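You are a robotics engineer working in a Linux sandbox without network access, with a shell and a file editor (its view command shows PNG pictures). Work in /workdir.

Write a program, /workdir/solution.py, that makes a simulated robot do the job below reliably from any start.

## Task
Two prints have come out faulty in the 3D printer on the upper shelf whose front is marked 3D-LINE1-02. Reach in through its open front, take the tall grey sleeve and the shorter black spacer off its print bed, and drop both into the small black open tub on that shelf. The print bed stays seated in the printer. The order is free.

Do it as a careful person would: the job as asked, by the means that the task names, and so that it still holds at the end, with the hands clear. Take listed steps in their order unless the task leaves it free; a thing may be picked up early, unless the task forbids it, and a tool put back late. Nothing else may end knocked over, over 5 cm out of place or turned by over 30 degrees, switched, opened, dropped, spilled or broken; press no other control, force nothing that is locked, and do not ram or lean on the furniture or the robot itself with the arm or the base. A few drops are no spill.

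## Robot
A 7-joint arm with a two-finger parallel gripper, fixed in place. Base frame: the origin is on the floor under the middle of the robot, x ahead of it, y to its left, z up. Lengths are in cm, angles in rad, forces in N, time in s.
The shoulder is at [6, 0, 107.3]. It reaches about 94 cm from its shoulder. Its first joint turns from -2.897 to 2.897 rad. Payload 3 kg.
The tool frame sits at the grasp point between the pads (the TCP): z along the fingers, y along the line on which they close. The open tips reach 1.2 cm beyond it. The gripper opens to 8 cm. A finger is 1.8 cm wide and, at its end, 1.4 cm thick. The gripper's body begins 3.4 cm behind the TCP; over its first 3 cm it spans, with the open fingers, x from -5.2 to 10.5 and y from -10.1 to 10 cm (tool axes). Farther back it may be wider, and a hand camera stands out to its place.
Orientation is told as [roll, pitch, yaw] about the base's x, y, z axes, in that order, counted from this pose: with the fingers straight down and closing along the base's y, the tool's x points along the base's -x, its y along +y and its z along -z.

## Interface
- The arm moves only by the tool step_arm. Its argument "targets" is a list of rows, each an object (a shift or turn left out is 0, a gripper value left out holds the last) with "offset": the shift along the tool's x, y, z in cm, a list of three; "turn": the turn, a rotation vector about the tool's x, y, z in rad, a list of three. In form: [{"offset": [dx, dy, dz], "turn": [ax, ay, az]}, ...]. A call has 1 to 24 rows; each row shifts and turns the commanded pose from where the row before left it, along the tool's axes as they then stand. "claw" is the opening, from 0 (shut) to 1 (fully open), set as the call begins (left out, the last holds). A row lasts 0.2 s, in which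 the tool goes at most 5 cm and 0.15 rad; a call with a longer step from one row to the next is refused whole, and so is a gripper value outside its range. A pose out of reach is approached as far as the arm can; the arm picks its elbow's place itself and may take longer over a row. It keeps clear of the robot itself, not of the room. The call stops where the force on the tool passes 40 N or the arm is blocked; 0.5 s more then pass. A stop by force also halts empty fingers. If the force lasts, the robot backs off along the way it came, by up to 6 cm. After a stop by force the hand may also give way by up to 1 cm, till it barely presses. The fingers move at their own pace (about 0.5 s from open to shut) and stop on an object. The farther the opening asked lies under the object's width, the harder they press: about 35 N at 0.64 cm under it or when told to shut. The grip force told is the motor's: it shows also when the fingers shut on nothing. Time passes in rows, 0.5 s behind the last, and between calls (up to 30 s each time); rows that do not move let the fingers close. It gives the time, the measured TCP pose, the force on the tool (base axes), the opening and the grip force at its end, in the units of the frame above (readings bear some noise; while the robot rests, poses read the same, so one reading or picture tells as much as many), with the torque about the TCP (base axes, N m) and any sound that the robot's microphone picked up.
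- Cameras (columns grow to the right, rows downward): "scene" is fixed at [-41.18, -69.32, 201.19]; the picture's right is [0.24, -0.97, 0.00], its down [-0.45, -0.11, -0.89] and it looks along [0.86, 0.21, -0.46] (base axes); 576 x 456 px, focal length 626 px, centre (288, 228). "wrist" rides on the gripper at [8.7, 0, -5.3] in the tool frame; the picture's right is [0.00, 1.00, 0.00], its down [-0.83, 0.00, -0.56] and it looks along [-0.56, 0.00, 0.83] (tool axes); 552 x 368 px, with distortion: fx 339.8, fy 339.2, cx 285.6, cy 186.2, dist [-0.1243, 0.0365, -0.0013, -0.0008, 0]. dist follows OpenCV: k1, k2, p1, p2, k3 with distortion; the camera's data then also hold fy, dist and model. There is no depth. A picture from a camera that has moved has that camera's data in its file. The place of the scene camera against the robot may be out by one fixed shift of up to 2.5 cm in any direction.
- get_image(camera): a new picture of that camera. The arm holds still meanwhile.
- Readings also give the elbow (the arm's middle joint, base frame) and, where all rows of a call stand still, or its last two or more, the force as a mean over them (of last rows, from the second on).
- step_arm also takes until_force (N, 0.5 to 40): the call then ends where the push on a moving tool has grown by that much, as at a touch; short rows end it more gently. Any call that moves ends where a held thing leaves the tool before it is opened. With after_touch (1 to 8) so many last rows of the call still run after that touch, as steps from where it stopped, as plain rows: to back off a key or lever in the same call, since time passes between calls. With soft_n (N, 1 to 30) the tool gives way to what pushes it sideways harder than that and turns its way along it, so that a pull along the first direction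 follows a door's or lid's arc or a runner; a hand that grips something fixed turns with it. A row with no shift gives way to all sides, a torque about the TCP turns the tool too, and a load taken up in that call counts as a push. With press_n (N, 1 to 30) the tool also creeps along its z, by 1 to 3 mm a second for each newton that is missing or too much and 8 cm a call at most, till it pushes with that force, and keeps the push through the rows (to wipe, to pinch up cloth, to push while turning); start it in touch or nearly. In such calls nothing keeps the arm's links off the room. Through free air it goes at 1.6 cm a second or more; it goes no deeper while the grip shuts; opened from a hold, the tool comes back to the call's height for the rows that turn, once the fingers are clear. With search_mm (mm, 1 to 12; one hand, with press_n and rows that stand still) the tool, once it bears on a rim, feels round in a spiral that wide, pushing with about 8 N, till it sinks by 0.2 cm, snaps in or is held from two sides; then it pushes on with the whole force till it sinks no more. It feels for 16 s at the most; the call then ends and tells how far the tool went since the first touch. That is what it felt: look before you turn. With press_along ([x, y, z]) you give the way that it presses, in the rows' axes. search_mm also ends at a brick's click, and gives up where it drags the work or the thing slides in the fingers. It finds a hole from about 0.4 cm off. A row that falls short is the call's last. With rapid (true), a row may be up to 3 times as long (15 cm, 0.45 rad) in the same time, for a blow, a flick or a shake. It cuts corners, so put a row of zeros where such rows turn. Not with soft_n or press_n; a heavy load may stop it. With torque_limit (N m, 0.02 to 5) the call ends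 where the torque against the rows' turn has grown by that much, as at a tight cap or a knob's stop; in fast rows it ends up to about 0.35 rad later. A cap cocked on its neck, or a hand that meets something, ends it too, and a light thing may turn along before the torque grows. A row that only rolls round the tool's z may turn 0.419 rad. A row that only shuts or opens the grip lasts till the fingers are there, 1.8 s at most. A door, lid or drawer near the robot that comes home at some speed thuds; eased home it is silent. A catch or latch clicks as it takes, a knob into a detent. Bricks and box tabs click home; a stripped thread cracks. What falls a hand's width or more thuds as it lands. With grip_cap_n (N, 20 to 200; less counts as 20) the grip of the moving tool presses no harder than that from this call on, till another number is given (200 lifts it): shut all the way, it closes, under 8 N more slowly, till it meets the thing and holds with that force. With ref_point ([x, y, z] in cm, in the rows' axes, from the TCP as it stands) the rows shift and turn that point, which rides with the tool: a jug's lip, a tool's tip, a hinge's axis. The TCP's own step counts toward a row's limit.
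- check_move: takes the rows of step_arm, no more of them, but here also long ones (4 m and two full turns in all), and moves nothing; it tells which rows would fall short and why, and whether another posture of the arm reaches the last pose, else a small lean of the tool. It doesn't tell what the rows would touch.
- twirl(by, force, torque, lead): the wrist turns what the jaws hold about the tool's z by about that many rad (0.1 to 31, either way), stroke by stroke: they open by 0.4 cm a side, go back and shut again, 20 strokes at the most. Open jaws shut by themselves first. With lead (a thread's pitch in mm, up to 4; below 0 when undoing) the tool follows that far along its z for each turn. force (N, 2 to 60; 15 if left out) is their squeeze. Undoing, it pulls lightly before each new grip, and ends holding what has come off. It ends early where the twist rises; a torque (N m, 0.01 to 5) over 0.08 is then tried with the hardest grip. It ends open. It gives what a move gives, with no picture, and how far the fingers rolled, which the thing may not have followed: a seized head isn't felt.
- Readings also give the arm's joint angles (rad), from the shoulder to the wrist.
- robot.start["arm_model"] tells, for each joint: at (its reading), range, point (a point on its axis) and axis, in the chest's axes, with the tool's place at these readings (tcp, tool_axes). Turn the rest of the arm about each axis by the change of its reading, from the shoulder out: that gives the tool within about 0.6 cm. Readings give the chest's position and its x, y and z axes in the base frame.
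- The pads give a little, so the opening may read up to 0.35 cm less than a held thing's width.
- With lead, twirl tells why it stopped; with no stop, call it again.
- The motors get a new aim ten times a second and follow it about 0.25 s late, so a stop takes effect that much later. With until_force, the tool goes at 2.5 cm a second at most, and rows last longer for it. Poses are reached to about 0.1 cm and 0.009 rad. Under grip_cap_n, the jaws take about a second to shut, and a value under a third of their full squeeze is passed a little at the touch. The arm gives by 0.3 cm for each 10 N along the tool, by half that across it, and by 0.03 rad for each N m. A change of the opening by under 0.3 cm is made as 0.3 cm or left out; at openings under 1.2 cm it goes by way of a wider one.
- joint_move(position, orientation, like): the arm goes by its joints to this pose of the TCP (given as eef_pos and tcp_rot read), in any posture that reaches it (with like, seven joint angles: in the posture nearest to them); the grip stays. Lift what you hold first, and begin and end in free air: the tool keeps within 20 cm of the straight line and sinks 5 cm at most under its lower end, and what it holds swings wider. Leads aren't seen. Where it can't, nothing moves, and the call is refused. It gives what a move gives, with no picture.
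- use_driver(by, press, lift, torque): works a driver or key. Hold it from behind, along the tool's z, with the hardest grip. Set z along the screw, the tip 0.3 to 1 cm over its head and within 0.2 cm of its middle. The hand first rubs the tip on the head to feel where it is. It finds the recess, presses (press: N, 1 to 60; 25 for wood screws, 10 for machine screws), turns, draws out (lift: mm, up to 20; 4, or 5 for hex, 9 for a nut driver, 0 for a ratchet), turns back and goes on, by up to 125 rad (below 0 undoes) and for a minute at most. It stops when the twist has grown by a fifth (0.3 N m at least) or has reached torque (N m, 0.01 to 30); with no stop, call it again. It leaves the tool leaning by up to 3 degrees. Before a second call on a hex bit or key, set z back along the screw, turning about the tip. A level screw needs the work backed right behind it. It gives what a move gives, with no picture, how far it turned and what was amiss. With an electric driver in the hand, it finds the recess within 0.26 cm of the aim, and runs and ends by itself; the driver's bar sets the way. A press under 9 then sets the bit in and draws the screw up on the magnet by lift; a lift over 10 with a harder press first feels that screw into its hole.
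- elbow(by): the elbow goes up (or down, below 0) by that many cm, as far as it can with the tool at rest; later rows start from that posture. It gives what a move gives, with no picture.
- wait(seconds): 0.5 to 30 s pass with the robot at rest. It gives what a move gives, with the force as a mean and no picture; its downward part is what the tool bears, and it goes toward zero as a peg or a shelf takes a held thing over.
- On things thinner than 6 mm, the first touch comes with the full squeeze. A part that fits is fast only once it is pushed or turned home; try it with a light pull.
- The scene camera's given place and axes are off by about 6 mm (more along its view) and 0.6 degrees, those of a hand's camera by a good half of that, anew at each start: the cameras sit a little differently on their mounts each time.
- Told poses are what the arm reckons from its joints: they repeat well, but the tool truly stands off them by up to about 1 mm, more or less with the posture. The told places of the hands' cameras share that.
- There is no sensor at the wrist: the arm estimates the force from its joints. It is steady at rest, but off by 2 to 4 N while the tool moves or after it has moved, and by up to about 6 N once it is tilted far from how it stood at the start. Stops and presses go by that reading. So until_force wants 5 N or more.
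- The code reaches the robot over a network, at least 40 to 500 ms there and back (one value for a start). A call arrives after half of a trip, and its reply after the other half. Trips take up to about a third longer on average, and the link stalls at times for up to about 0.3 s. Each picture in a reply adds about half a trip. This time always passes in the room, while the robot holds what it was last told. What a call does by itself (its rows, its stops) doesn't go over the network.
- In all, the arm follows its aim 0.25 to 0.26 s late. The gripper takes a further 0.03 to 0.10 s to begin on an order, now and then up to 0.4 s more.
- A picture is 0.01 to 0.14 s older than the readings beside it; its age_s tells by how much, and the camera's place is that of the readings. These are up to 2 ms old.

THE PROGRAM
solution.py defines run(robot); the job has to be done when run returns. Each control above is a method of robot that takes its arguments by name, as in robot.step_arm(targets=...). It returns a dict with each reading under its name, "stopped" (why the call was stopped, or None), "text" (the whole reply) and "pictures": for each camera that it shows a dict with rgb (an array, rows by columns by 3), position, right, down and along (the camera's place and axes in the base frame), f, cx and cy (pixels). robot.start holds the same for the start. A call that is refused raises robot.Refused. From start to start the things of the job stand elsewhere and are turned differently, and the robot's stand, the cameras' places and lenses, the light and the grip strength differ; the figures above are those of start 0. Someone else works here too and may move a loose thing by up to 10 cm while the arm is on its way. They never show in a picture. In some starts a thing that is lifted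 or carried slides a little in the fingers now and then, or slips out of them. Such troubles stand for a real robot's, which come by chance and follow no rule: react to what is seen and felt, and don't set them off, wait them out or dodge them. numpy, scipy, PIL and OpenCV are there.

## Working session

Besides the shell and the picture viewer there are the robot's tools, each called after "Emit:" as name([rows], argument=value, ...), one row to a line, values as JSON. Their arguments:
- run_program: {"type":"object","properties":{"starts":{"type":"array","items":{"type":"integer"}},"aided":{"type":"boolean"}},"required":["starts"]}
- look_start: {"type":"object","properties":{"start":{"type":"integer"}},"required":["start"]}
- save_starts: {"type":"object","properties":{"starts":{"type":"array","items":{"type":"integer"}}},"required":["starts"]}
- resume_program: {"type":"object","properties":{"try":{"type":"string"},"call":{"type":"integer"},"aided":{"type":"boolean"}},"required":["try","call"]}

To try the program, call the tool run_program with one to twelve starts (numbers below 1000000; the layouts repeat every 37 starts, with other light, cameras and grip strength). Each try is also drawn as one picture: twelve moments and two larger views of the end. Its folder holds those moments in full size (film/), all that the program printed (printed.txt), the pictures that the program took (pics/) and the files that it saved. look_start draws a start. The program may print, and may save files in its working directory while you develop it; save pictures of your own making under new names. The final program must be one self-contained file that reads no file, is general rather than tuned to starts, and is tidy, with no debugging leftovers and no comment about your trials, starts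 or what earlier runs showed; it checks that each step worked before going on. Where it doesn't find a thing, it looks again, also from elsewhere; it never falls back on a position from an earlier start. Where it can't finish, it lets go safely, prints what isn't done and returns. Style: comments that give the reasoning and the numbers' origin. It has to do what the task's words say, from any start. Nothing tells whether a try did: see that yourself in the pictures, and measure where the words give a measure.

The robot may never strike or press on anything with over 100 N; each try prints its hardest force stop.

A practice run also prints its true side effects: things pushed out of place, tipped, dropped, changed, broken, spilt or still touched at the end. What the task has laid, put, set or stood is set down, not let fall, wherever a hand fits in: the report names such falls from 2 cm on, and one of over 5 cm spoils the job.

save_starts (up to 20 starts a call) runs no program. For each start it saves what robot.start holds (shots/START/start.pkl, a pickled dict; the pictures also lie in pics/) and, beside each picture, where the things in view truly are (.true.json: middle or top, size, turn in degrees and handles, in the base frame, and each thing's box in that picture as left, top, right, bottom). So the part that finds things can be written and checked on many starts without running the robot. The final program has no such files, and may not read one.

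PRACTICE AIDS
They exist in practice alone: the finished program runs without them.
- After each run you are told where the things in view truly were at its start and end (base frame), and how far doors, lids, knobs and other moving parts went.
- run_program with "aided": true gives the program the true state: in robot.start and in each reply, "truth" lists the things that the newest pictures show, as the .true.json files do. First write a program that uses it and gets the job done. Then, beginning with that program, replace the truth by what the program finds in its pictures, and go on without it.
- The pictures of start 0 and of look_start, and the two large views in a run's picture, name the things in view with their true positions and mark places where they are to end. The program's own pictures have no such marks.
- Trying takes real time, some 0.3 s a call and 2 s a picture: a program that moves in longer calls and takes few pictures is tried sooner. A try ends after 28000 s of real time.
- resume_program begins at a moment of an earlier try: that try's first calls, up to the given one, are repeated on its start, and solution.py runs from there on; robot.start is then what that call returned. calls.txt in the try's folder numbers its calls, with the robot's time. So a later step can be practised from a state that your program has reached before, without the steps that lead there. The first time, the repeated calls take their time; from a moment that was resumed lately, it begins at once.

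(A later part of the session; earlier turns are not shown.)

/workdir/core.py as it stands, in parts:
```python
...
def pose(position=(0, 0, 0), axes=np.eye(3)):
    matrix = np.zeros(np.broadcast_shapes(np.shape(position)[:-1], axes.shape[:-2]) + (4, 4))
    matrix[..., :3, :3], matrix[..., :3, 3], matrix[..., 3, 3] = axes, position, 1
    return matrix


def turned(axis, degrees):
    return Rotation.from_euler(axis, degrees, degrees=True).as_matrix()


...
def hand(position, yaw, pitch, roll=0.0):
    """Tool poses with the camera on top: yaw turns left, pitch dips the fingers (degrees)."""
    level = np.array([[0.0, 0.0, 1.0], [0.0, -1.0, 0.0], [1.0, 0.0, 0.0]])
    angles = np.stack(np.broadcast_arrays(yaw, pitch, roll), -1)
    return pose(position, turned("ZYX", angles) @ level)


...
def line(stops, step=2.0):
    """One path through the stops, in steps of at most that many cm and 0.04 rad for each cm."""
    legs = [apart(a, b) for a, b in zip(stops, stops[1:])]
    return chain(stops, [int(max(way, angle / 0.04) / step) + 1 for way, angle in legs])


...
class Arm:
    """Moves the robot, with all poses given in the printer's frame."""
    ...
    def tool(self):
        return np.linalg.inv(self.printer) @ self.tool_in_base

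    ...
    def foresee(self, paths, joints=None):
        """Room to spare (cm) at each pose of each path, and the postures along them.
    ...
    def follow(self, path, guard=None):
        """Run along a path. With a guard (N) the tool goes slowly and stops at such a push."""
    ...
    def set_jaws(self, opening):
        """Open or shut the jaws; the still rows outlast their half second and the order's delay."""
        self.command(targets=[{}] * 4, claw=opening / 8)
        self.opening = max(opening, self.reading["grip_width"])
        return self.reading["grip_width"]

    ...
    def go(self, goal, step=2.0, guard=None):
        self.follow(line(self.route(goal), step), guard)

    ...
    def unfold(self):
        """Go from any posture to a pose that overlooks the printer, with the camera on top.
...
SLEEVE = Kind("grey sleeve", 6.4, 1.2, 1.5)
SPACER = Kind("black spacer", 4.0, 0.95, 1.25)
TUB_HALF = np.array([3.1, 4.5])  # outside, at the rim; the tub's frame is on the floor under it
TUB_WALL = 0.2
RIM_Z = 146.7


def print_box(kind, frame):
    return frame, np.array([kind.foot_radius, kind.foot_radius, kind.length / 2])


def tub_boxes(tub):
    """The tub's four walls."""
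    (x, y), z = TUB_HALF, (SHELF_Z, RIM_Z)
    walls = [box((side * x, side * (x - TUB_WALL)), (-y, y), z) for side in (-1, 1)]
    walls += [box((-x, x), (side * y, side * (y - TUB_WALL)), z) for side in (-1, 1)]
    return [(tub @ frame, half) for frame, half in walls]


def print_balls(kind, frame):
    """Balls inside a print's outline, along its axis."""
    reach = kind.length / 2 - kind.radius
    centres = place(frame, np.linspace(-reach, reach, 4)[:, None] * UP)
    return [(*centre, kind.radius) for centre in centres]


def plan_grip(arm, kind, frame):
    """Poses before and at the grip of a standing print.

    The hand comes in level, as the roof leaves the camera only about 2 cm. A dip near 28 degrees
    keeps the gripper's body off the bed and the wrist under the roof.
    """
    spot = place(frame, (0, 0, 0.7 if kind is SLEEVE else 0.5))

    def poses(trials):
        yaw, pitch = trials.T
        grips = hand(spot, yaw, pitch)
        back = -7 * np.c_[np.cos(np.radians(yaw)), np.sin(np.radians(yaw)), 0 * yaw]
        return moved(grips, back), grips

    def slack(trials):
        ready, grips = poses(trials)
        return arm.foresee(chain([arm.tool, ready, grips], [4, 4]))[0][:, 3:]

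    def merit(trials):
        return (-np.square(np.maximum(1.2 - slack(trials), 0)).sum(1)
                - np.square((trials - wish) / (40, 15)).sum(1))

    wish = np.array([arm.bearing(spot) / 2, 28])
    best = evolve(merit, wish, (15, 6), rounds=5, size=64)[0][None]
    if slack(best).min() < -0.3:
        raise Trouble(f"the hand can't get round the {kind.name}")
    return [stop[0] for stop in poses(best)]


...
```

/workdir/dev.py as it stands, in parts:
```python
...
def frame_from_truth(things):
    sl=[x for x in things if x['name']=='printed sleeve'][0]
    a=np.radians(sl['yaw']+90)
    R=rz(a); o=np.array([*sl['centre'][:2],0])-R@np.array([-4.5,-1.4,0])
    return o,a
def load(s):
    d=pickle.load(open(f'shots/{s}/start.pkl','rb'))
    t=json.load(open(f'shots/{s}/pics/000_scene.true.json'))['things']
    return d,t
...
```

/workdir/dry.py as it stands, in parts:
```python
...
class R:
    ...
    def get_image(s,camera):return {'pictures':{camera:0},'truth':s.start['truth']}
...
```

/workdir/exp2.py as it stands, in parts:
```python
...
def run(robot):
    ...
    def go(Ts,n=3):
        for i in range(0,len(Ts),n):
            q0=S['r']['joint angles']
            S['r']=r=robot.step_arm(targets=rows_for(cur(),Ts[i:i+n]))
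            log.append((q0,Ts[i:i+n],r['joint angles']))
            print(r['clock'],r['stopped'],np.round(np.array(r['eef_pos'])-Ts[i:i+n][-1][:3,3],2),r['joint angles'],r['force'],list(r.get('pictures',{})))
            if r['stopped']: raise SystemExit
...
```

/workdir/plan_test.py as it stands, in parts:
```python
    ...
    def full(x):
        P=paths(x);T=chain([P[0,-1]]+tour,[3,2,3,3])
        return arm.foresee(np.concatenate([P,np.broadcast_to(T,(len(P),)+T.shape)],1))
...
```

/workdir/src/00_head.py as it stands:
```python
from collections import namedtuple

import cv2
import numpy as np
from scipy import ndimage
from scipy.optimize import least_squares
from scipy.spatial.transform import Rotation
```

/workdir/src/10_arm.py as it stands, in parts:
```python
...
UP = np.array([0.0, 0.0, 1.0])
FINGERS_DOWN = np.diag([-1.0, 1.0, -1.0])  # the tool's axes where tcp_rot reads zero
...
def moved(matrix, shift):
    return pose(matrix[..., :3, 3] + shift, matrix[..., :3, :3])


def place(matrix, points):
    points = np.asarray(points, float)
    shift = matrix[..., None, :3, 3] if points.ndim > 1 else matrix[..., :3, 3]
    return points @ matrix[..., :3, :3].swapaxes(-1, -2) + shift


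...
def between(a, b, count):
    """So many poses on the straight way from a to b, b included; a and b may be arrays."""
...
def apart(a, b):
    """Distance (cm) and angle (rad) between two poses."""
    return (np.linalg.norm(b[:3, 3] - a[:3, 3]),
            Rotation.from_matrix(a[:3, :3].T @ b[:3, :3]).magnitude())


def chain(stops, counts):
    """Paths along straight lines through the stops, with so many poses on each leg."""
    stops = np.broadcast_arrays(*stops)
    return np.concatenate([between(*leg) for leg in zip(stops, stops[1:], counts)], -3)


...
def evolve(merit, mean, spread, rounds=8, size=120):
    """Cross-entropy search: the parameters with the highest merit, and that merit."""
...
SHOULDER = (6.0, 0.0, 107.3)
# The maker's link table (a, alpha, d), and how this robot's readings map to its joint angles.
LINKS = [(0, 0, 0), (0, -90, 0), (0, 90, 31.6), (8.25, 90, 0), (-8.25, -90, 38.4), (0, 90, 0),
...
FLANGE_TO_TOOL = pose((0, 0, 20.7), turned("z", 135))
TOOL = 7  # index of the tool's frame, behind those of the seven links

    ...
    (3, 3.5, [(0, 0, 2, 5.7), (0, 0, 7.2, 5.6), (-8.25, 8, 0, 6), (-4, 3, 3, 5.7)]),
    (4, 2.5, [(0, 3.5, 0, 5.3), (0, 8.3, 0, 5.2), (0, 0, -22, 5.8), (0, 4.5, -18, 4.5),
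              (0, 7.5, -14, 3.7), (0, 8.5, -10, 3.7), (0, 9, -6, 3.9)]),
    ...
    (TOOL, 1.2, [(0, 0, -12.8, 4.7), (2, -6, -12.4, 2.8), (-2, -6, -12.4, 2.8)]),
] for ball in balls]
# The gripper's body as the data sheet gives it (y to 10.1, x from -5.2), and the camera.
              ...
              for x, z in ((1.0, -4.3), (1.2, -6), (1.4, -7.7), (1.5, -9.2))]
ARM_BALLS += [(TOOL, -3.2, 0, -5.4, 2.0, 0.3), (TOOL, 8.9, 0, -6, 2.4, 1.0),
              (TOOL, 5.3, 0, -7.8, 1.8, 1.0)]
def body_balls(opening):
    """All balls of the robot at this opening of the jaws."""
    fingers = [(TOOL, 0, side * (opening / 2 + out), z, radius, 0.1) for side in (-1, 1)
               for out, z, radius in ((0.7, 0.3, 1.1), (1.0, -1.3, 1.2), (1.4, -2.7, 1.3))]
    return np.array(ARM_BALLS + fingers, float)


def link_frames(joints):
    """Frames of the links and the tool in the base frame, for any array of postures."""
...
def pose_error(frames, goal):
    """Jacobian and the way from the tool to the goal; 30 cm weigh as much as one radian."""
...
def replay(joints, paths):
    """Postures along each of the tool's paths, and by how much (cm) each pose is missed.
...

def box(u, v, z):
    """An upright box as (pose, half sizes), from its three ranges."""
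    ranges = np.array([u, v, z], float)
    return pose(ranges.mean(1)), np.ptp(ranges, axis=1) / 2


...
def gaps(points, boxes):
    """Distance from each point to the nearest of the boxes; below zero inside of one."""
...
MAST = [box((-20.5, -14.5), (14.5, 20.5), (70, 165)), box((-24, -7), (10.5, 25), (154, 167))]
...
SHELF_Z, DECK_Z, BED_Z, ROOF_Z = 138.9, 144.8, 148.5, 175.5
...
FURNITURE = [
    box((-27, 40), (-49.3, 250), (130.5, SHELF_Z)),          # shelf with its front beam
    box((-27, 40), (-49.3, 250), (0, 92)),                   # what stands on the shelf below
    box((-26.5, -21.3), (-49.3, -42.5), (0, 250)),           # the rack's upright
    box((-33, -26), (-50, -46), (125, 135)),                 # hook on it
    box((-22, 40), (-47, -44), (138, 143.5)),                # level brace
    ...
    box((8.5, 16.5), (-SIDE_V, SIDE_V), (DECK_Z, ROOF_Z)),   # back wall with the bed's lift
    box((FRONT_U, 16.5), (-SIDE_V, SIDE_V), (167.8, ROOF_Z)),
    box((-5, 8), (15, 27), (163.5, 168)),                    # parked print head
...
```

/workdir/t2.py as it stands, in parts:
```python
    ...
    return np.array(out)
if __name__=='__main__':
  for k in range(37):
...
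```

View /workdir/view/a.png

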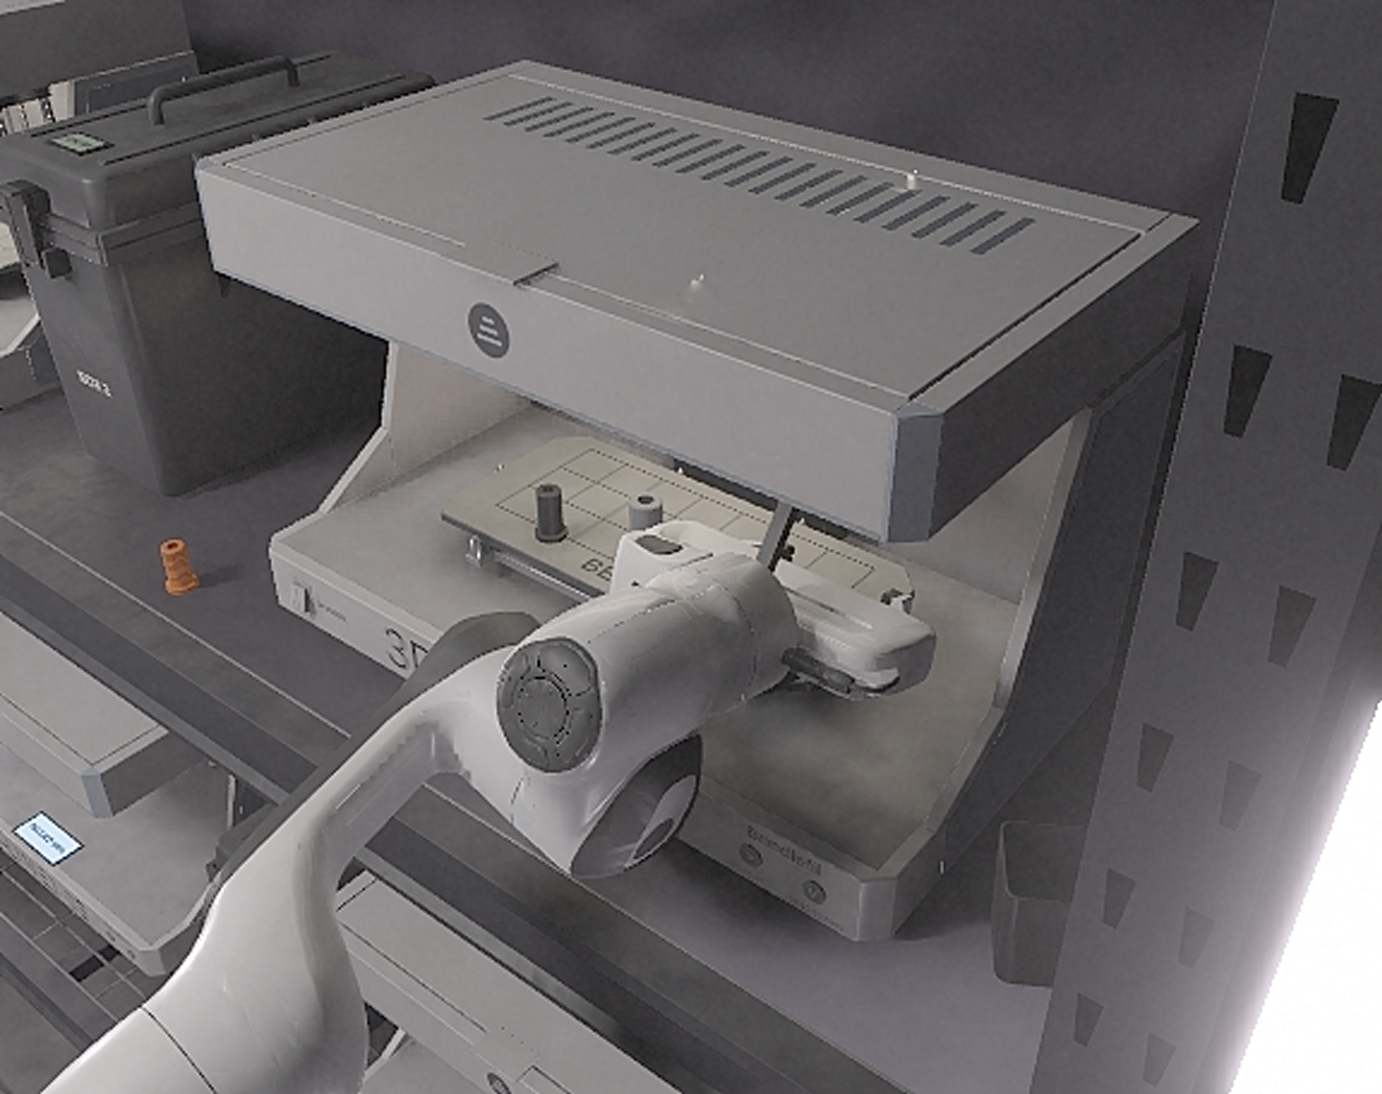

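```bash
cd /workdir; cat > exp3.py <<'E'
import pickle
np.set_printoptions(suppress=True,precision=2,linewidth=200)
def run(robot):
    T=lambda r: r['truth'] if isinstance(r['truth'],list) else r['truth']['things']
    sl=[x for x in T(robot.start) if x['name']=='printed sleeve'][0]
    Rz=turned('z',sl['yaw']+90);W=pose(np.array([*sl['centre'][:2],0])-Rz@[-4.5,-1.4,0],Rz)
    arm=Arm(robot);arm.printer=W
    arm.things=[print_box(SLEEVE,pose((-4.5,-1.4,151.7))),print_box(SPACER,pose((-5,7.6,150.5)))]
    arm.unfold()
    arm.go(hand((-18,-15,154),0,15))
    for u,p in((-1.5,15),(0,22)):
        arm.follow(line([arm.tool,hand((u,-15,153.2),0,p)]),guard=12)
        for z in np.arange(153,149.6,-.2):
            arm.follow(line([arm.tool,hand((u,-15,z),0,p)],1))
            print(p,round(z,1),arm.tool[:3,3],arm.reading['force'],arm.reading.get('torque'),arm.foresee(arm.tool[None,None])[0])
            if np.linalg.norm(arm.reading['force'])>10:break
        robot.get_image(camera='scene')
        arm.follow(line([arm.tool,hand((u,-15,153.5),0,p)],1))
    arm.follow(line([arm.tool,hand((-18,-15,154),0,15)]))
E
cat core.py exp3.py > solution.py
```

```text
(no output)
```

Emit:
run_program(starts=[14], aided=true)

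```text
start 14: the program ran to its end; ended at 49 s after 27 calls; force stops 0; side effects: none; picture: runs/009_start14/film.png
truly, at the start (base frame, cm): printed sleeve middle [72.0, -5.0, 151.7], turned -90.0 degrees; purge tub middle [67.4, -41.4, 142.8], turned 31.0 degrees; printed spacer middle [71.5, 4.0, 150.5], turned -90.0 degrees; upper right printer start key middle [60.0, -23.4, 141.7], slid to -0.0 (shut 0.0, open 0.2); upper right printer bed-down key middle [60.0, -28.2, 141.7], slid to -0.0 (shut 0.0, open 0.2); upper right printer power switch middle [59.7, 20.2, 142.0], turned to 11.0 degrees (shut -11.0, open 11.0); print bed middle [76.5, -3.6, 148.1], turned -90.0 degrees; upper right printer bed lift middle [80.1, -3.6, 146.6], slid to -0.0 (shut -0.2, open 16.9); upper right printer middle [76.5, -3.6, 157.2], turned -90.0 degrees; printed spacer middle [57.0, 33.0, 140.9], turned -90.0 degrees
truly, at the end (base frame, cm): printed sleeve middle [72.0, -5.0, 151.7], turned -90.0 degrees; purge tub middle [67.4, -41.4, 142.8], turned 31.0 degrees; printed spacer middle [71.5, 4.0, 150.5], turned -90.0 degrees; upper right printer start key middle [60.0, -23.4, 141.7], slid to -0.0 (shut 0.0, open 0.2); upper right printer bed-down key middle [60.0, -28.2, 141.7], slid to -0.0 (shut 0.0, open 0.2); print bed middle [76.5, -3.6, 148.1], turned -90.0 degrees; upper right printer middle [76.5, -3.6, 157.2], turned -90.0 degrees; upper right printer bed lift middle [80.1, -3.6, 146.6], slid to -0.0 (shut -0.2, open 16.9); upper right printer top lid middle [75.3, -3.6, 175.2], turned to -0.0 degrees (shut 0.0, open 100.0); upper right printer power switch middle [59.7, 20.2, 142.0], turned to 11.0 degrees (shut -11.0,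 open 11.0)
truly, parts that move: upper right printer start key slides from 0 (shut) to 2 (open) mm: -0 at the start, -0 to -0 on the way, -0 at the end; upper right printer bed-down key slides from 0 (shut) to 2 (open) mm: -0 at the start, -0 to -0 on the way, -0 at the end; upper right printer power switch turns from -11 (shut) to 11 (open) degrees: 11 at the start, 11 to 11 on the way, 11 at the end; upper right printer bed lift slides from -2 (shut) to 169 (open) mm: -0 at the start, -0.5 to -0 on the way, -0 at the end; upper right printer top lid turns from 0 (shut) to 100 (open) degrees: -0 at the start, -0 to -0 on the way, -0 at the end
15 153.0 [ -1.45 -14.93 153.09] [3.2, -0.2, 0.2] [-0.02, -0.06, -0.31] [[0.61]]
15 152.8 [ -1.56 -15.03 152.76] [3.1, 0.3, -0.4] [-0.02, -0.08, -0.35] [[0.28]]
15 152.6 [ -1.49 -14.95 152.64] [3.4, -0.5, -0.2] [-0.03, -0.1, -0.27] [[0.16]]
15 152.4 [ -1.48 -15.03 152.37] [4.2, -0.2, 0.2] [0.04, 0.03, -0.34] [[-0.18]]
15 152.2 [ -1.54 -14.97 152.29] [3.5, 0.1, 2.7] [0.03, 0.18, -0.36] [[-0.17]]
15 152.0 [ -1.56 -15.01 152.27] [6.5, -0.7, 10.1] [-0.04, 0.53, -0.36] [[-0.21]]
22 153.0 [  0.04 -14.93 153.04] [2.9, -1.1, -0.5] [0.02, 0.05, -0.27] [[0.87]]
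22 152.8 [ -0.05 -15.   152.73] [4.0, -1.0, 0.1] [0.12, 0.1, -0.21] [[0.97]]
22 152.6 [  0.01 -14.94 152.67] [2.5, -1.0, 0.2] [0.1, -0.06, -0.23] [[0.94]]
22 152.4 [  0.02 -15.03 152.4 ] [3.4, -0.3, 0.5] [0.07, 0.09, -0.38] [[0.64]]
22 152.2 [  0.   -15.05 152.21] [2.6, -1.2, 0.7] [0.05, 0.09, -0.21] [[0.48]]
22 152.0 [  0.01 -15.01 152.02] [3.6, -1.6, 1.7] [0.05, 0.16, -0.22] [[0.29]]
22 151.8 [ -0.06 -14.95 151.72] [2.5, -0.2, 1.2] [-0.03, 0.15, -0.45] [[-0.04]]
22 151.6 [  0.   -15.03 151.67] [2.1, -0.9, 0.8] [0.04, 0.12, -0.32] [[-0.06]]
22 151.4 [ -0.01 -14.99 151.57] [5.5, -2.8, 7.8] [-0.09, 0.41, -0.16] [[-0.16]]
22 151.2 [ -0.04 -14.98 151.5 ] [9.8, -3.3, 14.1] [-0.06, 0.65, -0.17] [[-0.19]]
```

```bash
cd /workdir; cat > exp3.py <<'E'
import pickle
np.set_printoptions(suppress=True,precision=2,linewidth=200)
def run(robot):
    T=lambda r: r['truth'] if isinstance(r['truth'],list) else r['truth']['things']
    sl=[x for x in T(robot.start) if x['name']=='printed sleeve'][0]
    Rz=turned('z',sl['yaw']+90);W=pose(np.array([*sl['centre'][:2],0])-Rz@[-4.5,-1.4,0],Rz)
    arm=Arm(robot);arm.printer=W
    arm.things=[print_box(SLEEVE,pose((-4.5,-1.4,151.7))),print_box(SPACER,pose((-5,7.6,150.5)))]
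    arm.unfold()
    arm.go(hand((-18,-14.5,153),0,25))
    for u,p in((2,28),(5,28),(5,24)):
        arm.follow(line([arm.tool,hand((u,-14.5,151.3 if p>25 else 152),0,p)]),guard=12)
        for z in np.arange(151.4 if p>25 else 152.2,156,.3):
            arm.follow(line([arm.tool,hand((u,-14.5,z),0,p)],1))
            print(u,p,round(z,1),arm.tool[:3,3],arm.reading['force'],arm.reading.get('torque'),arm.foresee(arm.tool[None,None])[0])
            if np.linalg.norm(arm.reading['force'])>8 or np.linalg.norm(arm.reading.get('torque',0))>1.2:break
        print(arm.joints)
        robot.get_image(camera='scene')
        arm.follow(line([arm.tool,hand((u,-14.5,151.5 if p>25 else 152),0,p)],1))
    arm.follow(line([arm.tool,hand((-18,-14.5,152),0,24)]))
E
cat core.py exp3.py > solution.py;  OMP_NUM_THREADS=1 python dry.py 5 | cut -c1-200 | awk 'NR%4==0'
```

```text
2 28 152.0 [  2.  -14.5 152. ] 0 None [[-1.31]]
2 28 153.2 [  2.  -14.5 153.2] 0 None [[-2.48]]
2 28 154.4 [  2.  -14.5 154.4] 0 None [[-3.63]]
2 28 155.6 [  2.  -14.5 155.6] 0 None [[-4.71]]
5 28 151.7 [  5.  -14.5 151.7] 0 None [[-2.03]]
5 28 152.9 [  5.  -14.5 152.9] 0 None [[-3.14]]
5 28 154.1 [  5.  -14.5 154.1] 0 None [[-4.14]]
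5 28 155.3 [  5.  -14.5 155.3] 0 None [[-4.79]]
5 24 152.2 [  5.  -14.5 152.2] 0 None [[-2.27]]
5 24 153.4 [  5.  -14.5 153.4] 0 None [[-1.77]]
5 24 154.6 [  5.  -14.5 154.6] 0 None [[-2.77]]
5 24 155.8 [  5.  -14.5 155.8] 0 None [[-3.83]]
```

Emit:
run_program(starts=[5], aided=true)

```text
start 5: the program crashed; ended at 39 s after 13 calls; force stops 0; side effects: none; picture: runs/010_start5/film.png
truly, at the start (base frame, cm): printed sleeve middle [57.0, 10.0, 151.7], turned -90.0 degrees; purge tub middle [54.0, -27.5, 142.8], turned -112.0 degrees; printed spacer middle [56.5, 19.0, 150.5], turned -90.0 degrees; print bed middle [61.5, 11.4, 148.1], turned -90.0 degrees
truly, at the end (base frame, cm): printed sleeve middle [57.0, 10.0, 151.7], turned -90.0 degrees; printed spacer middle [56.5, 19.0, 150.5], turned -90.0 degrees; upper right printer middle [61.5, 11.4, 157.2], turned -90.0 degrees; print bed middle [61.5, 11.4, 148.1], turned -90.0 degrees; upper right printer bed lift middle [65.1, 11.4, 146.6], slid to -0.0 (shut -0.2, open 16.9); upper right printer top lid middle [60.3, 11.4, 175.2], turned to -0.0 degrees (shut 0.0, open 100.0)
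truly, parts that move: upper right printer start key slides from 0 (shut) to 2 (open) mm: -0 at the start, -0 to -0 on the way, -0 at the end; upper right printer bed lift slides from -2 (shut) to 169 (open) mm: -0 at the start, -0 to -0 on the way, -0 at the end; upper right printer top lid turns from 0 (shut) to 100 (open) degrees: -0 at the start, -0 to -0 on the way, -0 at the end; upper right printer bed-down key slides from 0 (shut) to 2 (open) mm: -0 at the start, -0 to -0 on the way, -0 at the end
2 28 151.4 [  2.01 -14.5  151.41] [1.0, 0.9, 3.6] [0.18, 0.75, -0.17] [[-0.93]]
2 28 151.7 [  1.97 -14.52 151.73] [1.4, 0.4, 2.2] [0.12, 0.44, -0.14] [[-0.96]]
2 28 152.0 [  2.01 -14.55 151.97] [0.4, 0.2, 1.2] [0.22, 0.46, -0.31] [[-1.33]]
2 28 152.3 [  2.01 -14.43 152.33] [0.4, -0.5, 0.5] [0.11, 0.39, -0.07] [[-1.57]]
2 28 152.6 [  1.98 -14.52 152.58] [0.0, 0.8, 1.6] [0.01, 0.52, -0.35] [[-1.94]]
2 28 152.9 [  2.   -14.54 152.93] [0.7, 0.8, 1.8] [0.06, 0.53, -0.28] [[-2.13]]
2 28 153.2 [  2.01 -14.51 153.18] [0.3, 0.7, 1.2] [0.1, 0.45, -0.21] [[-2.51]]
2 28 153.5 [  2.  -14.5 153.5] [-0.6, 2.4, 1.6] [-0.02, 0.55, -0.45] [[-2.68]]
Traceback (most recent call last):
  File "solution.py", line 506, in run
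    arm.follow(line([arm.tool,hand((u,-14.5,z),0,p)],1))
    ~~~~~~~~~~^^^^^^^^^^^^^^^^^^^^^^^^^^^^^^^^^^^^^^^^^^
  File "solution.py", line 309, in follow
    raise Trouble(f"the move ended early ({self.reading['stopped'] or 'fell short'})")
<run_path>.Trouble: the move ended early (stopped in row 1: the arm was blocked (hand on something outside); the commanded pose is now the measured one)
```

```bash
cd /workdir; python - <<'E'
import re
s=open('src/10_arm.py').read()
old=s[s.index("    (4, 2.5, [(0, 3.5, 0, 5.3)"):s.index("] for ball in balls]")]
new='''    (4, 3.0, [(0, 0, -22, 5.8), (0, 4.5, -18, 4.5), (0, 7.5, -14, 3.7)]),
    (4, 2.0, [(0, 8.5, -10, 3.7), (0, 9, -6, 3.9), (0, 3.5, 0, 5.3), (0, 8.3, 0, 5.2)]),
    (5, 1.5, [(0, 0, 1.5, 5.3), (4.4, 1, 1, 5)]),
    (5, 0.8, [(8.8, 5.2, 0, 4.2), (8.8, 1.5, 0, 4.8), (8.8, -2.5, 0, 4.8)]),
    (TOOL, 1.0, [(0, 0, -12.8, 4.7), (2, -6, -12.4, 2.8), (-2, -6, -12.4, 2.8)]),
'''
s=s.replace(old,new)
s=s.replace("(TOOL, -3.2, 0, -5.4, 2.0, 0.3)","(TOOL, -3.2, 0, -5.4, 2.15, 0.3)")
s=s.replace("(167.8, ROOF_Z)","(168.3, ROOF_Z)")
s=s.replace('''def box(u, v, z):''','''def swing_elbow(joints, rise):
    """Postures while the elbow rises by that many cm (or sinks) and the tool rests."""
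    postures, first = [joints], link_frames(joints)
    for _ in range(30):
        frames = link_frames(joints)
        jacobian, error = pose_error(frames, first[TOOL])
        idle = np.linalg.svd(jacobian)[2][-1]  # the joint motion that doesn't move the tool
        slope = (link_frames(joints + 0.01 * idle) - frames)[ELBOW, 2, 3] / 0.01
        rest = rise - (frames - first)[ELBOW, 2, 3]
        if abs(slope) < 1 or abs(rest) < 0.1:
            break
        joints = joints + idle * np.clip(rest / slope, -0.1, 0.1) + np.linalg.pinv(jacobian) @ error
        postures.append(joints)
    return np.array(postures)


def box(u, v, z):''')
s=s.replace("TOOL = 7  # index of the tool's frame, behind those of the seven links","ELBOW, TOOL = 3, 7  # places in the list of frames: seven links, then the tool\nMOST_STRETCHED = 0.6  # the elbow is straight at 0.47 rad, where rows can't be followed")
open('src/10_arm.py','w').write(s)
E
cat > src/20_move.py <<'E'


class Trouble(Exception):
    """A step did not work out; the text tells what was seen or felt."""


def shortfall(slack, room):
    return np.square(np.maximum(room - slack, 0)).sum(-1)


class Arm:
    """Moves the robot, with all poses given in the printer's frame."""

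    def __init__(self, robot):
        self.robot = robot
        self.reading = robot.start
        self.limits = np.array(robot.start["arm_model"]["range"], float)
        self.limits[ELBOW, 0] = MOST_STRETCHED
        self.printer = np.eye(4)  # the printer's frame in the base frame
        self.opening = 8.0        # of the jaws, cm
        self.load = []            # balls (x, y, z, radius) round what the jaws hold
        self.things = []          # boxes round the loose things

    @property
    def joints(self):
        return np.array(self.reading["joint angles"], float)

    @property
    def tool_in_base(self):
        axes = Rotation.from_euler("xyz", self.reading["tcp_rot"]).as_matrix() @ FINGERS_DOWN
        return pose(self.reading["eef_pos"], axes)

    @property
    def tool(self):
        return np.linalg.inv(self.printer) @ self.tool_in_base

    def bearing(self, point):
        """Direction from the shoulder to a point, in degrees."""
        u, v = np.subtract(point[:2], place(np.linalg.inv(self.printer), SHOULDER)[:2])
        return np.degrees(np.arctan2(v, u))

    def balls(self):
        held = np.array([(TOOL, *ball, 0.1) for ball in self.load], float).reshape(-1, 6)
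        return np.vstack([body_balls(self.opening), held])

    def slack(self, postures):
        """Room to spare (cm) in these postures; a joint near its stop counts as lack of room."""
        balls, frames = self.balls(), link_frames(postures)
        centres = np.concatenate([place(frames[..., k, :, :], balls[balls[:, 0] == k, 1:4])
                                  for k in range(TOOL + 1)], -2)
        found = np.minimum(gaps(centres, MAST), gaps(place(np.linalg.inv(self.printer), centres),
                                                     FURNITURE + self.things))
        to_stop = np.minimum(postures - self.limits[:, 0], self.limits[:, 1] - postures).min(-1)
        return np.minimum((found - balls[:, 4] - balls[:, 5]).min(-1), 25 * (to_stop - 0.04))

    def foresee(self, paths, joints=None):
        """Room to spare at each pose of each path, and the postures along them."""
        postures, misses = replay(self.joints if joints is None else joints, self.printer @ paths)
        return np.minimum(self.slack(postures), 8 - 30 * misses), postures

    def command(self, **order):
        self.reading = self.robot.step_arm(**order)

    def follow(self, stops, step=2.0, guard=None):
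        """Go straight through the stops. With a guard (N), go slowly and halt at such a push."""
        path = line([self.tool, *stops], step)
        for first in range(0, len(path), 24):
            poses = np.concatenate([self.tool[None], path[first:first + 24]])
            rows = [{"offset": change[:3, 3].tolist(),
                     "turn": Rotation.from_matrix(change[:3, :3]).as_rotvec().tolist()}
                    for change in np.linalg.inv(poses[:-1]) @ poses[1:]]
            self.command(targets=rows, **({"until_force": guard} if guard else {}))
            way, angle = apart(self.tool, poses[-1])
            if self.reading["stopped"] or way > 0.8 or angle > 0.05:
                raise Trouble(f"the move ended early ({self.reading['stopped'] or 'fell short'})")

    def set_jaws(self, opening):
        """Open or shut the jaws; the still rows outlast their half second and the order's delay."""
        self.command(targets=[{}] * 4, claw=opening / 8)
        self.opening = max(opening, self.reading["grip_width"])

    def choose(self, stops, value, wishes, spread, room):
        """The best of a family of moves, as its stops and their least room to spare.

        stops(trials) gives the poses that the moves pass, value(trials) what they are worth
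        apart from their room. How the first stop is reached is left to route().
        """
        def slack(trials):
            poses = stops(trials)
            counts = [5] + [3] * (len(poses) - 1)
            return self.foresee(chain([self.tool, *poses], counts))[0][:, 4:]

        def merit(trials):
            spare = slack(trials)
            return value(trials) - shortfall(spare, room) - 30 * shortfall(spare, 0)

        best = max((evolve(merit, wish, spread, size=96) for wish in wishes),
                   key=lambda result: result[1])[0][None]
        return [stop[0] for stop in stops(best)], slack(best).min()

    def route(self, stops, joints, room):
        """Two more stops that lead to the first of the given ones, and the least room on the way.

        They lie on the straight line if that leaves the room (cm) to spare, else they are shifted
        and turned till it does. Near its ends a way can't have more room than the ends have.
        """
        start, goal = self.tool, stops[0]
        thirds = between(start, goal, 3)[:2]
        way, angle = apart(start, goal)
        counts = [int(np.clip(max(way / 4.5, angle / 0.25), 1, 9)) + 1] * 3 + [3] * (len(stops) - 1)

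        def vias(changes):
            changes = changes.reshape(-1, 2, 6).swapaxes(0, 1)
            return [pose(third[:3, 3] + change[:, :3],
                         Rotation.from_rotvec(change[:, 3:] / 25).as_matrix() @ third[:3, :3])
                    for third, change in zip(thirds, changes)]

        def slack(changes):
            return self.foresee(chain([start, *vias(changes), *stops], counts), joints)[0]

        def merit(changes):
            spare = slack(changes)
            return (-shortfall(spare, wanted) - 10 * shortfall(spare, np.minimum(wanted, 0))
                    - 0.004 * np.square(changes).sum(1))

        best, steps = np.zeros((1, 12)), 3 * counts[0]
        straight, share = slack(best)[0], np.arange(1, steps + 1) / steps
        wanted = np.clip(straight, 0, room)
        wanted[:steps] = np.minimum(room, np.minimum(
            self.slack(joints) + 0.25 * way * share, wanted[steps - 1] + 0.25 * way * (1 - share)))
        if (wanted - straight).max() > 0.2:
            best = evolve(merit, best[0], np.full(12, 2.5))[0][None]
        return [via[0] for via in vias(best)], (slack(best) - np.minimum(wanted, 0)).min()

    def go(self, stops, room=1.5, step=2.0):
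        """Go to the first stop, in a posture from which the others can follow.

        If no way is clear from the present posture, the elbow is raised or lowered first.
        """
        for rise in (0, 3, -3, 7, -7):
            swing = swing_elbow(self.joints, rise)
            if rise and self.slack(swing).min() < min(self.slack(self.joints), 0.5) - 0.2:
                continue
            vias, least = self.route(stops, swing[-1], room)
            if least > -0.3 and rise:
                self.reading = self.robot.elbow(by=rise)
                vias, least = self.route(stops, self.joints, room)
            if least > -0.3:
                return self.follow(vias + stops[:1], step)
        raise Trouble("there is no clear way for the arm")

    def unfold(self):
        """Go from any posture to a pose that overlooks the printer, with the camera on top.

        The hand has to roll by half a turn, so the way is drawn in joint space: a straight line
        with three sine waves laid over each joint. The printer's place is known only to about
        4 cm so far, so that much room is sought. The way also decides where the elbow stays,
        so a round trip to the bed and the tub counts toward its merit.
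        """
        start, to_printer = self.joints, np.linalg.inv(self.printer)
        share = np.arange(1, 25)[:, None] / 24
        waves = np.sin(np.pi * share * [1, 2, 3]) / [1, 2, 3]
        trip = [hand((-21, 4, 154), self.bearing((0, 4)) / 2, 25),
                hand((-8, 8, 153), self.bearing((0, 8)) / 2, 28),
                hand((-15, -20, 153), -40, 28), hand((-13, -35, 151), -55, 28)]

        def paths(trials):
            u, yaw, pitch = np.clip(trials[:, :3], (-34, -35, 8), (-25, 35, 25)).T
            goals = hand(np.c_[u, (u + 10) * np.tan(np.radians(yaw)), 153 + 0.3 * pitch], yaw, pitch)
            # Elbow up, facing the goal, and the last joint half a turn round, as its range allows.
            ahead = place(self.printer @ goals, (0, 0, -12)) - SHOULDER
            ends = np.tile([0, -0.8, 0, 2.0, 0, 1.2, -3.0], (len(trials), 1))
            ends[:, 0] = np.arctan2(ahead[:, 1], ahead[:, 0])
            ends = replay(ends, between(link_frames(ends)[:, TOOL], self.printer @ goals, 10))[0]
            postures = start + share * (ends[:, -1:] - start) + waves @ trials[:, 3:].reshape(-1, 3, 7)
            return to_printer @ link_frames(postures)[:, :, TOOL]

        def merit(trials):
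            way = paths(trials)
            slack, postures = self.foresee(np.hstack([way, chain([way[:, -1]] + trip, [2, 2, 4, 2])]))
            return -(shortfall(slack[:, :24], 4.5) + 10 * shortfall(slack, 1.0)
                     + 20 * np.square(np.diff(postures[:, :24], axis=1)).sum((1, 2)))

        best = evolve(merit, np.r_[-29, self.bearing((0, 0)) / 2, 15, np.zeros(21)],
                      np.r_[3, 12, 5, np.full(21, 0.35)], rounds=16, size=160)[0]
        way = paths(best[None])[0]
        if self.foresee(way[None])[0][0, 3:].min() < -1:
            raise Trouble("there is no clear way to the printer's front")
        self.follow(way, step=3.0)
E
python - <<'E'
s=open('/workdir/src/40_plan.py').read()
s=s[:s.index("def plan_grip")]
s+='''def backed(tools, way):
    """The poses drawn back level, against the way that the fingers point."""
    ahead = tools[..., :3, 2] * (1, 1, 0)
    return moved(tools, -way * ahead / np.linalg.norm(ahead, axis=-1, keepdims=True))


def plan_view(arm, target, distance, yaw, pitch):
    """A pose near the wished one from which the hand camera sees the target over the fingers."""
    def stops(trials):
        distance, yaw, pitch, aside, below = trials.T
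        # The camera's axis dips 34 degrees more than the fingers do.
        sight = hand((0, 0, 0), yaw + aside, pitch + 34 - below)[:, :3, 2]
        return [hand(target - distance[:, None] * sight, yaw, pitch) @ pose(-CAMERA_IN_TOOL)]

    wish, scale = np.array([distance, yaw, pitch, 0, 8]), np.array([4, 15, 8, 8, 5])
    return arm.choose(stops, lambda trials: -np.square((trials - wish) / scale).sum(1) / 2,
                      [wish], scale, room=2.0)[0]


def plan_grip(arm, kind, frame):
    """Stops that lead to the grip of a standing print, and their least room to spare.

    The hand comes in level, as the roof leaves the camera only about 2 cm. A dip near 26 degrees
    keeps the gripper's body off the bed and the wrist under the roof.
    """
    spot = place(frame, (0, 0, 0.7 if kind is SLEEVE else 1.1))

    def stops(trials):
        grips = hand(spot, *trials.T)
        return [backed(moved(grips, LIFT * UP), 7), moved(grips, LIFT * UP), grips]

    wish, scale = np.array([arm.bearing(spot) / 2, 27]), np.array([15, 6])
    return arm.choose(stops, lambda trials: -np.square((trials - wish) / scale).sum(1) / 6,
                      [wish], scale, room=1.0)


def plan_release(arm, kind, held, tub, taken=()):
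    """Stops that bring the held print into the tub's mouth, with the hand clear all round."""
    axis = place(held, np.array([-0.5, 0, 0.5])[:, None] * kind.length * UP)
    radii = np.array([kind.foot_radius, kind.radius, 0])

    def stops(trials):
        tools = hand(trials[:, :3], *trials[:, 3:].T)
        lowest = place(tools, axis)[..., 2].min(-1)
        over = moved(tools, np.maximum(RIM_Z + 1.0 - lowest, 0.1)[:, None] * UP)
        return [backed(moved(over, 1.5 * UP), 6), over, tools]

    def margins(tools):
        points = place(np.linalg.inv(tub) @ tools, axis)
        return ((TUB_HALF - TUB_WALL - np.abs(points[..., :2])).min(-1) - radii).min(-1), points

    def value(trials):
        margin, points = margins(stops(trials)[-1])
        lean = np.linalg.norm(points[:, 2, :2] - points[:, 0, :2], axis=1) / kind.length
        worth = np.minimum(margin, 1.2) + 0.1 * margin - 0.1 * points[:, 0, 2] - lean ** 2
        for spot in taken:
            worth -= 0.15 * np.maximum(3 - np.linalg.norm(points[:, 0, :2] - spot, axis=1), 0)
        return 8 * worth

    wishes = [(*tub[:2, 3], RIM_Z + 3, yaw, 28, 0) for yaw in (-35, -65)]
    way, least = arm.choose(stops, value, wishes, (1, 1, 1, 12, 8, 8), room=0.8)
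    margin, points = margins(way[-1])
    print("release", way[-1][:3, 3].round(1), 'least %.2f margin %.2f' % (least, margin), points[0].round(1))
    if least < -0.3 or margin < 0.5:
        raise Trouble("the hand can't get over the tub")
    return way, points[0, :2]
'''
s=s.replace("RIM_Z = 146.7\n","RIM_Z = 146.7\nLIFT = 0.7\nCAMERA_IN_TOOL = np.array([8.7, 0.0, -5.3])\n")
open('/workdir/src/40_plan.py','w').write(s)
E
cat > job0.py <<'E'

import pickle
np.set_printoptions(suppress=True,precision=2,linewidth=200)
def run(robot):
    T=lambda r: r['truth'] if isinstance(r['truth'],list) else r['truth']['things']
    sl=[x for x in T(robot.start) if x['name']=='printed sleeve'][0]
    Rz=turned('z',sl['yaw']+90);W=pose(np.array([*sl['centre'][:2],0])-Rz@[-4.5,-1.4,0],Rz);inv=np.linalg.inv(W)
    arm=Arm(robot);arm.printer=W;log=[];K={};carry=[None]
    def note(r,tag=''):
        for x in T(r):
            p=place(inv,x['centre'])
            if x['name']=='purge tub':k='tub';f=pose((p[0],p[1],0),turned('z',x['yaw']-sl['yaw']-90))
            elif x['name']=='printed sleeve':k=SLEEVE;f=pose(p)
            elif x['name']=='printed spacer' and p[1]<34:k=SPACER;f=pose(p)
            else:continue
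            if k is carry[0]:
                if tag in('lifted','pre','rel'):print('     held',tag,place(np.linalg.inv(arm.tool),p),'tilt',x['tilt'])
            elif k in K and np.linalg.norm(K[k][:3,3]-f[:3,3])>0.2: print('   MOVED',tag,x['name'],K[k][:3,3],'->',p,'tilt',x['tilt'],'t',arm.reading['clock'])
            K[k]=f
    note(robot.start)
    def look(tag,cam='wrist'):
        r=robot.get_image(camera=cam);note(r,tag)
        log.append(dict(tag=tag,cam=r['pictures'][cam],truth=T(r),W=W,reading={k:v for k,v in arm.reading.items() if k not in('pictures','truth')}));pickle.dump(log,open('log.pkl','wb'))
    left=[SLEEVE,SPACER]
    def world(skip=None): arm.things=tub_boxes(K['tub'])+[print_box(k,K[k]) for k in left if k is not skip]
    def same(a,b):return np.allclose(a,b,atol=0.3)
    TUB=np.array([-12,-37,145.])
    try:
        world();arm.unfold();look('survey')
        arm.go(plan_view(arm,TUB,30,-40,20));look('tub1')
        arm.go(plan_view(arm,TUB,25,-50,30));look('tub2')
        taken=[];arm.set_jaws(6)
        for attempt in range(6):
            if not left:break
            world();arm.go(plan_view(arm,np.array([-3,1,148.5]),26,arm.bearing((0,0))/2,16));look('bed')
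            plans=[]
            for kind in left:
                world(kind);way,least=plan_grip(arm,kind,K[kind]);plans.append((min(least,0.1),kind,way));print('grip',kind.name,least)
            least,kind,way=max(plans,key=lambda p:p[0]);was=K[kind]
            if least<-0.3:raise Trouble('no grip')
            world();arm.go(way[:1]);look('ready')
            if not same(was,K[kind]):continue
            world(kind);arm.follow([between(way[0],way[1],2)[0]],1.0,12);look('half')
            if same(was,K[kind]):arm.follow(way[1:],1.0,12);look('at')
            if not same(was,K[kind]):arm.follow([way[0]],1.0,12);continue
            arm.set_jaws(0);w=arm.reading['grip_width'];print(kind.name,'width',w,arm.reading['finger_force'],arm.reading['clock'])
            held=np.linalg.inv(arm.tool)@K[kind];left.remove(kind);carry[0]=kind
            arm.follow([way[1]],0.5,15);look('lifted')
            arm.load=print_balls(kind,held)
            world();way,spot=plan_release(arm,kind,held,K['tub'],taken)
            arm.go(way);look('pre')
            arm.follow(way[1:],1.0,12);look('rel')
            carry[0]=None;arm.set_jaws(w+1.5);arm.load=[];look('dropped');taken.append(spot)
            arm.follow(way[1::-1],1.0,12);arm.set_jaws(6);look('after')
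        arm.go(plan_view(arm,K['tub'][:3,3]+[0,0,143],23,-50,38));look('tub3')
    except Trouble as e:
        print('TROUBLE',e,arm.reading['text'].replace('\n',' | '),arm.tool[:3,3]);carry[0]=None
        robot.wait(seconds=2);look('trouble');look('trouble','scene')
E
cat > dry.py <<'E'
import sys,time,dev,os,importlib,copy
import solution as S
from solution import *
class R:
    class Refused(Exception):pass
    def __init__(s,k,shift=None):
        d,t=dev.load(k);d['truth']=t;s.start=d;s.q=np.array(d['joint angles']);s.w=8;s.t=0;s.T=link_frames(s.q)[TOOL]
        o,a=dev.frame_from_truth(t);s.a=Arm(s);s.a.printer=pose(o,dev.rz(a));s.worst=[];s.truth=copy.deepcopy(t)
        if shift:
            for x in s.truth:
                if x['name']==shift[0] and x['centre'][2]>148:x['centre']=list(x['centre']+dev.rz(a)@[shift[1],shift[2],0])
    def reply(s):
        T=link_frames(s.q)[TOOL]
        return {'clock':s.t,'stopped':None,'eef_pos':T[:3,3],'tcp_rot':Rotation.from_matrix(T[:3,:3]@FINGERS_DOWN).as_euler('xyz'),'joint angles':s.q,'force':0,'text':'elbow','grip_width':s.w,'finger_force':0}
    def step_arm(s,targets,claw=None,**k):
        P=[]
        for r in targets:
            assert np.linalg.norm(r.get('offset',0))<=5 and np.linalg.norm(r.get('turn',0))<=0.15
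            s.T=s.T@pose(r.get('offset',[0,0,0]),Rotation.from_rotvec(r.get('turn',[0,0,0])).as_matrix());P.append(s.T)
        if claw is not None:s.w=max(8*claw,2.2)
        s.a.opening=s.w
        sl,q=s.a.foresee((np.linalg.inv(s.a.printer)@np.array(P))[None],s.q);s.q=q[0,-1];s.worst.append(sl.min());s.t+=0.2*len(P)+.7
        return s.reply()
    def elbow(s,by):
        print('ELBOW',by);s.q=swing_elbow(s.q,by)[-1];return s.reply()
    def get_image(s,camera):return {'pictures':{camera:0},'truth':s.truth}
    def wait(s,**k):pass
if __name__=='__main__':
  for k in sys.argv[1:]:
    k=k.split(':');sh=('printed '+k[1],float(k[2]),float(k[3])) if len(k)>1 else None
    t0=time.time();r=R(int(k[0]),sh);print('=====',k);S.run(r);print('worst',np.round(min(r.worst),1),r.q,'%.0fs'%(time.time()-t0),round(r.t),flush=True)
E
cat > mk0.sh <<'E'
cat src/00_head.py src/10_arm.py src/20_move.py src/40_plan.py > core.py; cat core.py job0.py > solution.py
E
sh mk0.sh; export OMP_NUM_THREADS=1; (python dry.py 0 7 19 4 13 8 > p1.txt 2>&1 &); python dry.py 1:spacer:6:0 16 22 3:spacer:6:1 21:sleeve:7:-3 32 > p2.txt 2>&1; sleep 20; grep -v held p1.txt p2.txt -h
```

```text
===== ['0']
grip grey sleeve 0.9705538801888445
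grip black spacer 0.988713445810464
grey sleeve width 2.2 0 29.3
release [ -9.1 -38.9 150.8] least 0.01 margin 1.20 [ -0.    1.5 147. ]
grip black spacer 1.067289866526974
black spacer width 2.2 0 54.4
release [ -7.9 -38.5 151.8] least 0.28 margin 1.17 [  0.3   0.3 148.8]
worst 0.0 [-0.55  0.43 -1.23  0.93  0.37  1.1  -3.05] 18s 71
===== ['7']
grip grey sleeve 0.9385017655807701
grip black spacer 1.0571482595609993
grey sleeve width 2.2 0 31.500000000000004
release [-15.4 -38.1 148.6] least 0.32 margin 1.26 [  0.1   1.5 144.7]
grip black spacer 1.0571482739536358
black spacer width 2.2 0 58.400000000000006
release [-13.2 -39.4 149.2] least 0.42 margin 1.50 [  0.   -1.6 146.2]
worst -0.3 [ 0.16 -0.5  -1.23  1.23 -0.85  1.18 -2.77] 19s 75
===== ['19']
grip grey sleeve 1.000181463042276
grip black spacer 0.9622336486525207
grey sleeve width 2.2 0 35.60000000000001
release [-10.7 -37.2 147.8] least 0.25 margin 1.34 [ -0.1  -0.6 144. ]
grip black spacer 0.9902364094344114
black spacer width 2.2 0 62.100000000000016
release [ -9.4 -36.  148.6] least 0.32 margin 1.35 [ -0.3   1.2 145.6]
worst 0.3 [ 0.6  -0.85 -0.06  1.89 -0.99  1.76 -2.1 ] 19s 79
===== ['4']
grip grey sleeve 0.9041905390581972
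grip black spacer 1.0468529897624463
grey sleeve width 2.2 0 31.100000000000005
release [-15.2 -37.8 148.2] least 0.32 margin 1.27 [ -0.1   1.4 144.3]
grip black spacer 1.0468530002608072
black spacer width 2.2 0 58.2
release [-16.9 -40.1 148.4] least 0.08 margin 1.32 [ -0.3  -1.1 145.3]
worst -1.5 [-0.09 -0.49 -0.74  1.55 -0.33  1.04 -3.16] 17s 75
===== ['13']
grip grey sleeve 1.058244262321199
grip black spacer 1.0017836752419778
grey sleeve width 2.2 0 29.9
release [-10.4 -35.9 147.9] least 0.11 margin 1.34 [  0.1   1.1 144. ]
grip black spacer 1.028324521220662
black spacer width 2.2 0 55.6
release [ -7.8 -35.3 148.6] least 0.27 margin 1.29 [  0.2  -1.8 145.5]
worst 0.2 [ 1.1   0.1  -0.59  1.14 -0.47  1.15 -2.51] 18s 72
===== ['8']
grip grey sleeve 0.9541929643910809
grip black spacer 0.9931776338679541
grey sleeve width 2.2 0 42.30000000000001
release [-12.7 -38.7 147. ] least 0.09 margin 1.32 [ -0.1   0.4 143.2]
grip black spacer 1.069176347528084
black spacer width 2.2 0 69.00000000000003
release [-11.6 -37.5 147.6] least 0.24 margin 1.23 [ -0.1   1.8 144.5]
worst -9.8 [ 0.57 -0.98 -0.58  1.7  -1.14  1.46 -2.62] 19s 87
===== ['1', 'spacer', '6', '0']
   MOVED survey printed spacer [ -4.99   7.58 150.5 ] -> [  1.01   7.58 150.5 ] tilt 0 t 9.400000000000002
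grip grey sleeve 1.146132032216491
grip black spacer -0.2951452844680178
grey sleeve width 2.2 0 26.2
release [ -7.5 -36.4 147.9] least 0.23 margin 1.39 [  0.    1.4 144.1]
grip black spacer 0.29109186251178026
black spacer width 2.2 0 53.1
release [ -8.9 -38.9 148.8] least 0.43 margin 1.55 [ -0.1  -1.5 145.7]
worst 0.2 [ 0.16 -0.58 -0.79  1.53 -1.13  1.37 -2.33] 18s 69
===== ['16']
grip grey sleeve 0.9385017054427955
grip black spacer 1.057147933856197
grey sleeve width 2.2 0 30.900000000000002
release [-11.4 -37.1 148. ] least 0.58 margin 1.20 [ -0.2   1.3 144.1]
grip black spacer 1.057147947310545
black spacer width 2.2 0 58.7
release [-13.2 -39.3 149. ] least 0.01 margin 1.30 [ -0.3  -1.7 145.9]
worst -0.3 [ 0.48 -0.85 -0.99  1.23 -1.45  1.43 -2.61] 18s 76
===== ['22']
grip grey sleeve 0.9310466177753727
grip black spacer 1.0591071221592931
grey sleeve width 2.2 0 28.600000000000005
release [ -8.4 -38.8 149.6] least 0.39 margin 1.36 [  0.    1.4 145.7]
grip black spacer 1.0591071162124683
black spacer width 2.2 0 54.70000000000001
release [ -7.8 -38.6 149.6] least 0.23 margin 1.35 [  0.3   0.5 146.5]
worst 0.2 [ 0.35 -0.33 -0.39  1.61 -0.16  0.9  -3.11] 18s 71
===== ['3', 'spacer', '6', '1']
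   MOVED survey printed spacer [ -4.99   7.58 150.5 ] -> [  1.01   8.58 150.5 ] tilt 0 t 11.000000000000002
grip grey sleeve 1.1462111978878853
grip black spacer -1.713755547346203
grey sleeve width 2.2 0 28.6
release [-17.3 -35.1 147.4] least 0.02 margin 1.37 [ -0.   -1.1 143.5]
grip black spacer -0.35371583089762443
TROUBLE no grip elbow [-19.63   0.93 156.07]
worst 1.1 [ 1.06 -0.31 -0.2   1.73 -0.22  0.43 -2.98] 12s 49
===== ['21', 'sleeve', '7', '-3']
   MOVED survey printed sleeve [ -4.5  -1.4 151.7] -> [  2.5  -4.4 151.7] tilt 0 t 12.900000000000002
grip grey sleeve 0.6676710661112566
grip black spacer 1.0246227033604438
grey sleeve width 2.2 0 30.5
release [-12.2 -37.2 148.3] least 0.28 margin 1.22 [ -0.2   1.4 144.4]
grip black spacer 1.0246226970712622
black spacer width 2.2 0 56.800000000000004
release [-13.6 -39.6 148.5] least 0.19 margin 1.30 [ -0.3  -1.6 145.4]
worst -0.3 [ 0.8  -0.75 -0.14  1.86 -0.69  1.3  -2.47] 19s 75
===== ['32']
grip grey sleeve 1.1429297232241482
grip black spacer 0.9859818730272949
grey sleeve width 2.2 0 26.4
release [-10.2 -38.  148.1] least 0.21 margin 1.19 [  0.2   1.6 144.2]
grip black spacer 1.0223760344819255
black spacer width 2.2 0 52.9
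release [ -9.2 -40.5 149.9] least 0.56 margin 1.61 [  0.   -1.4 146.8]
worst 0.2 [ 0.24 -0.44 -0.69  1.49 -1.11  1.5  -2.17] 18s 70
```

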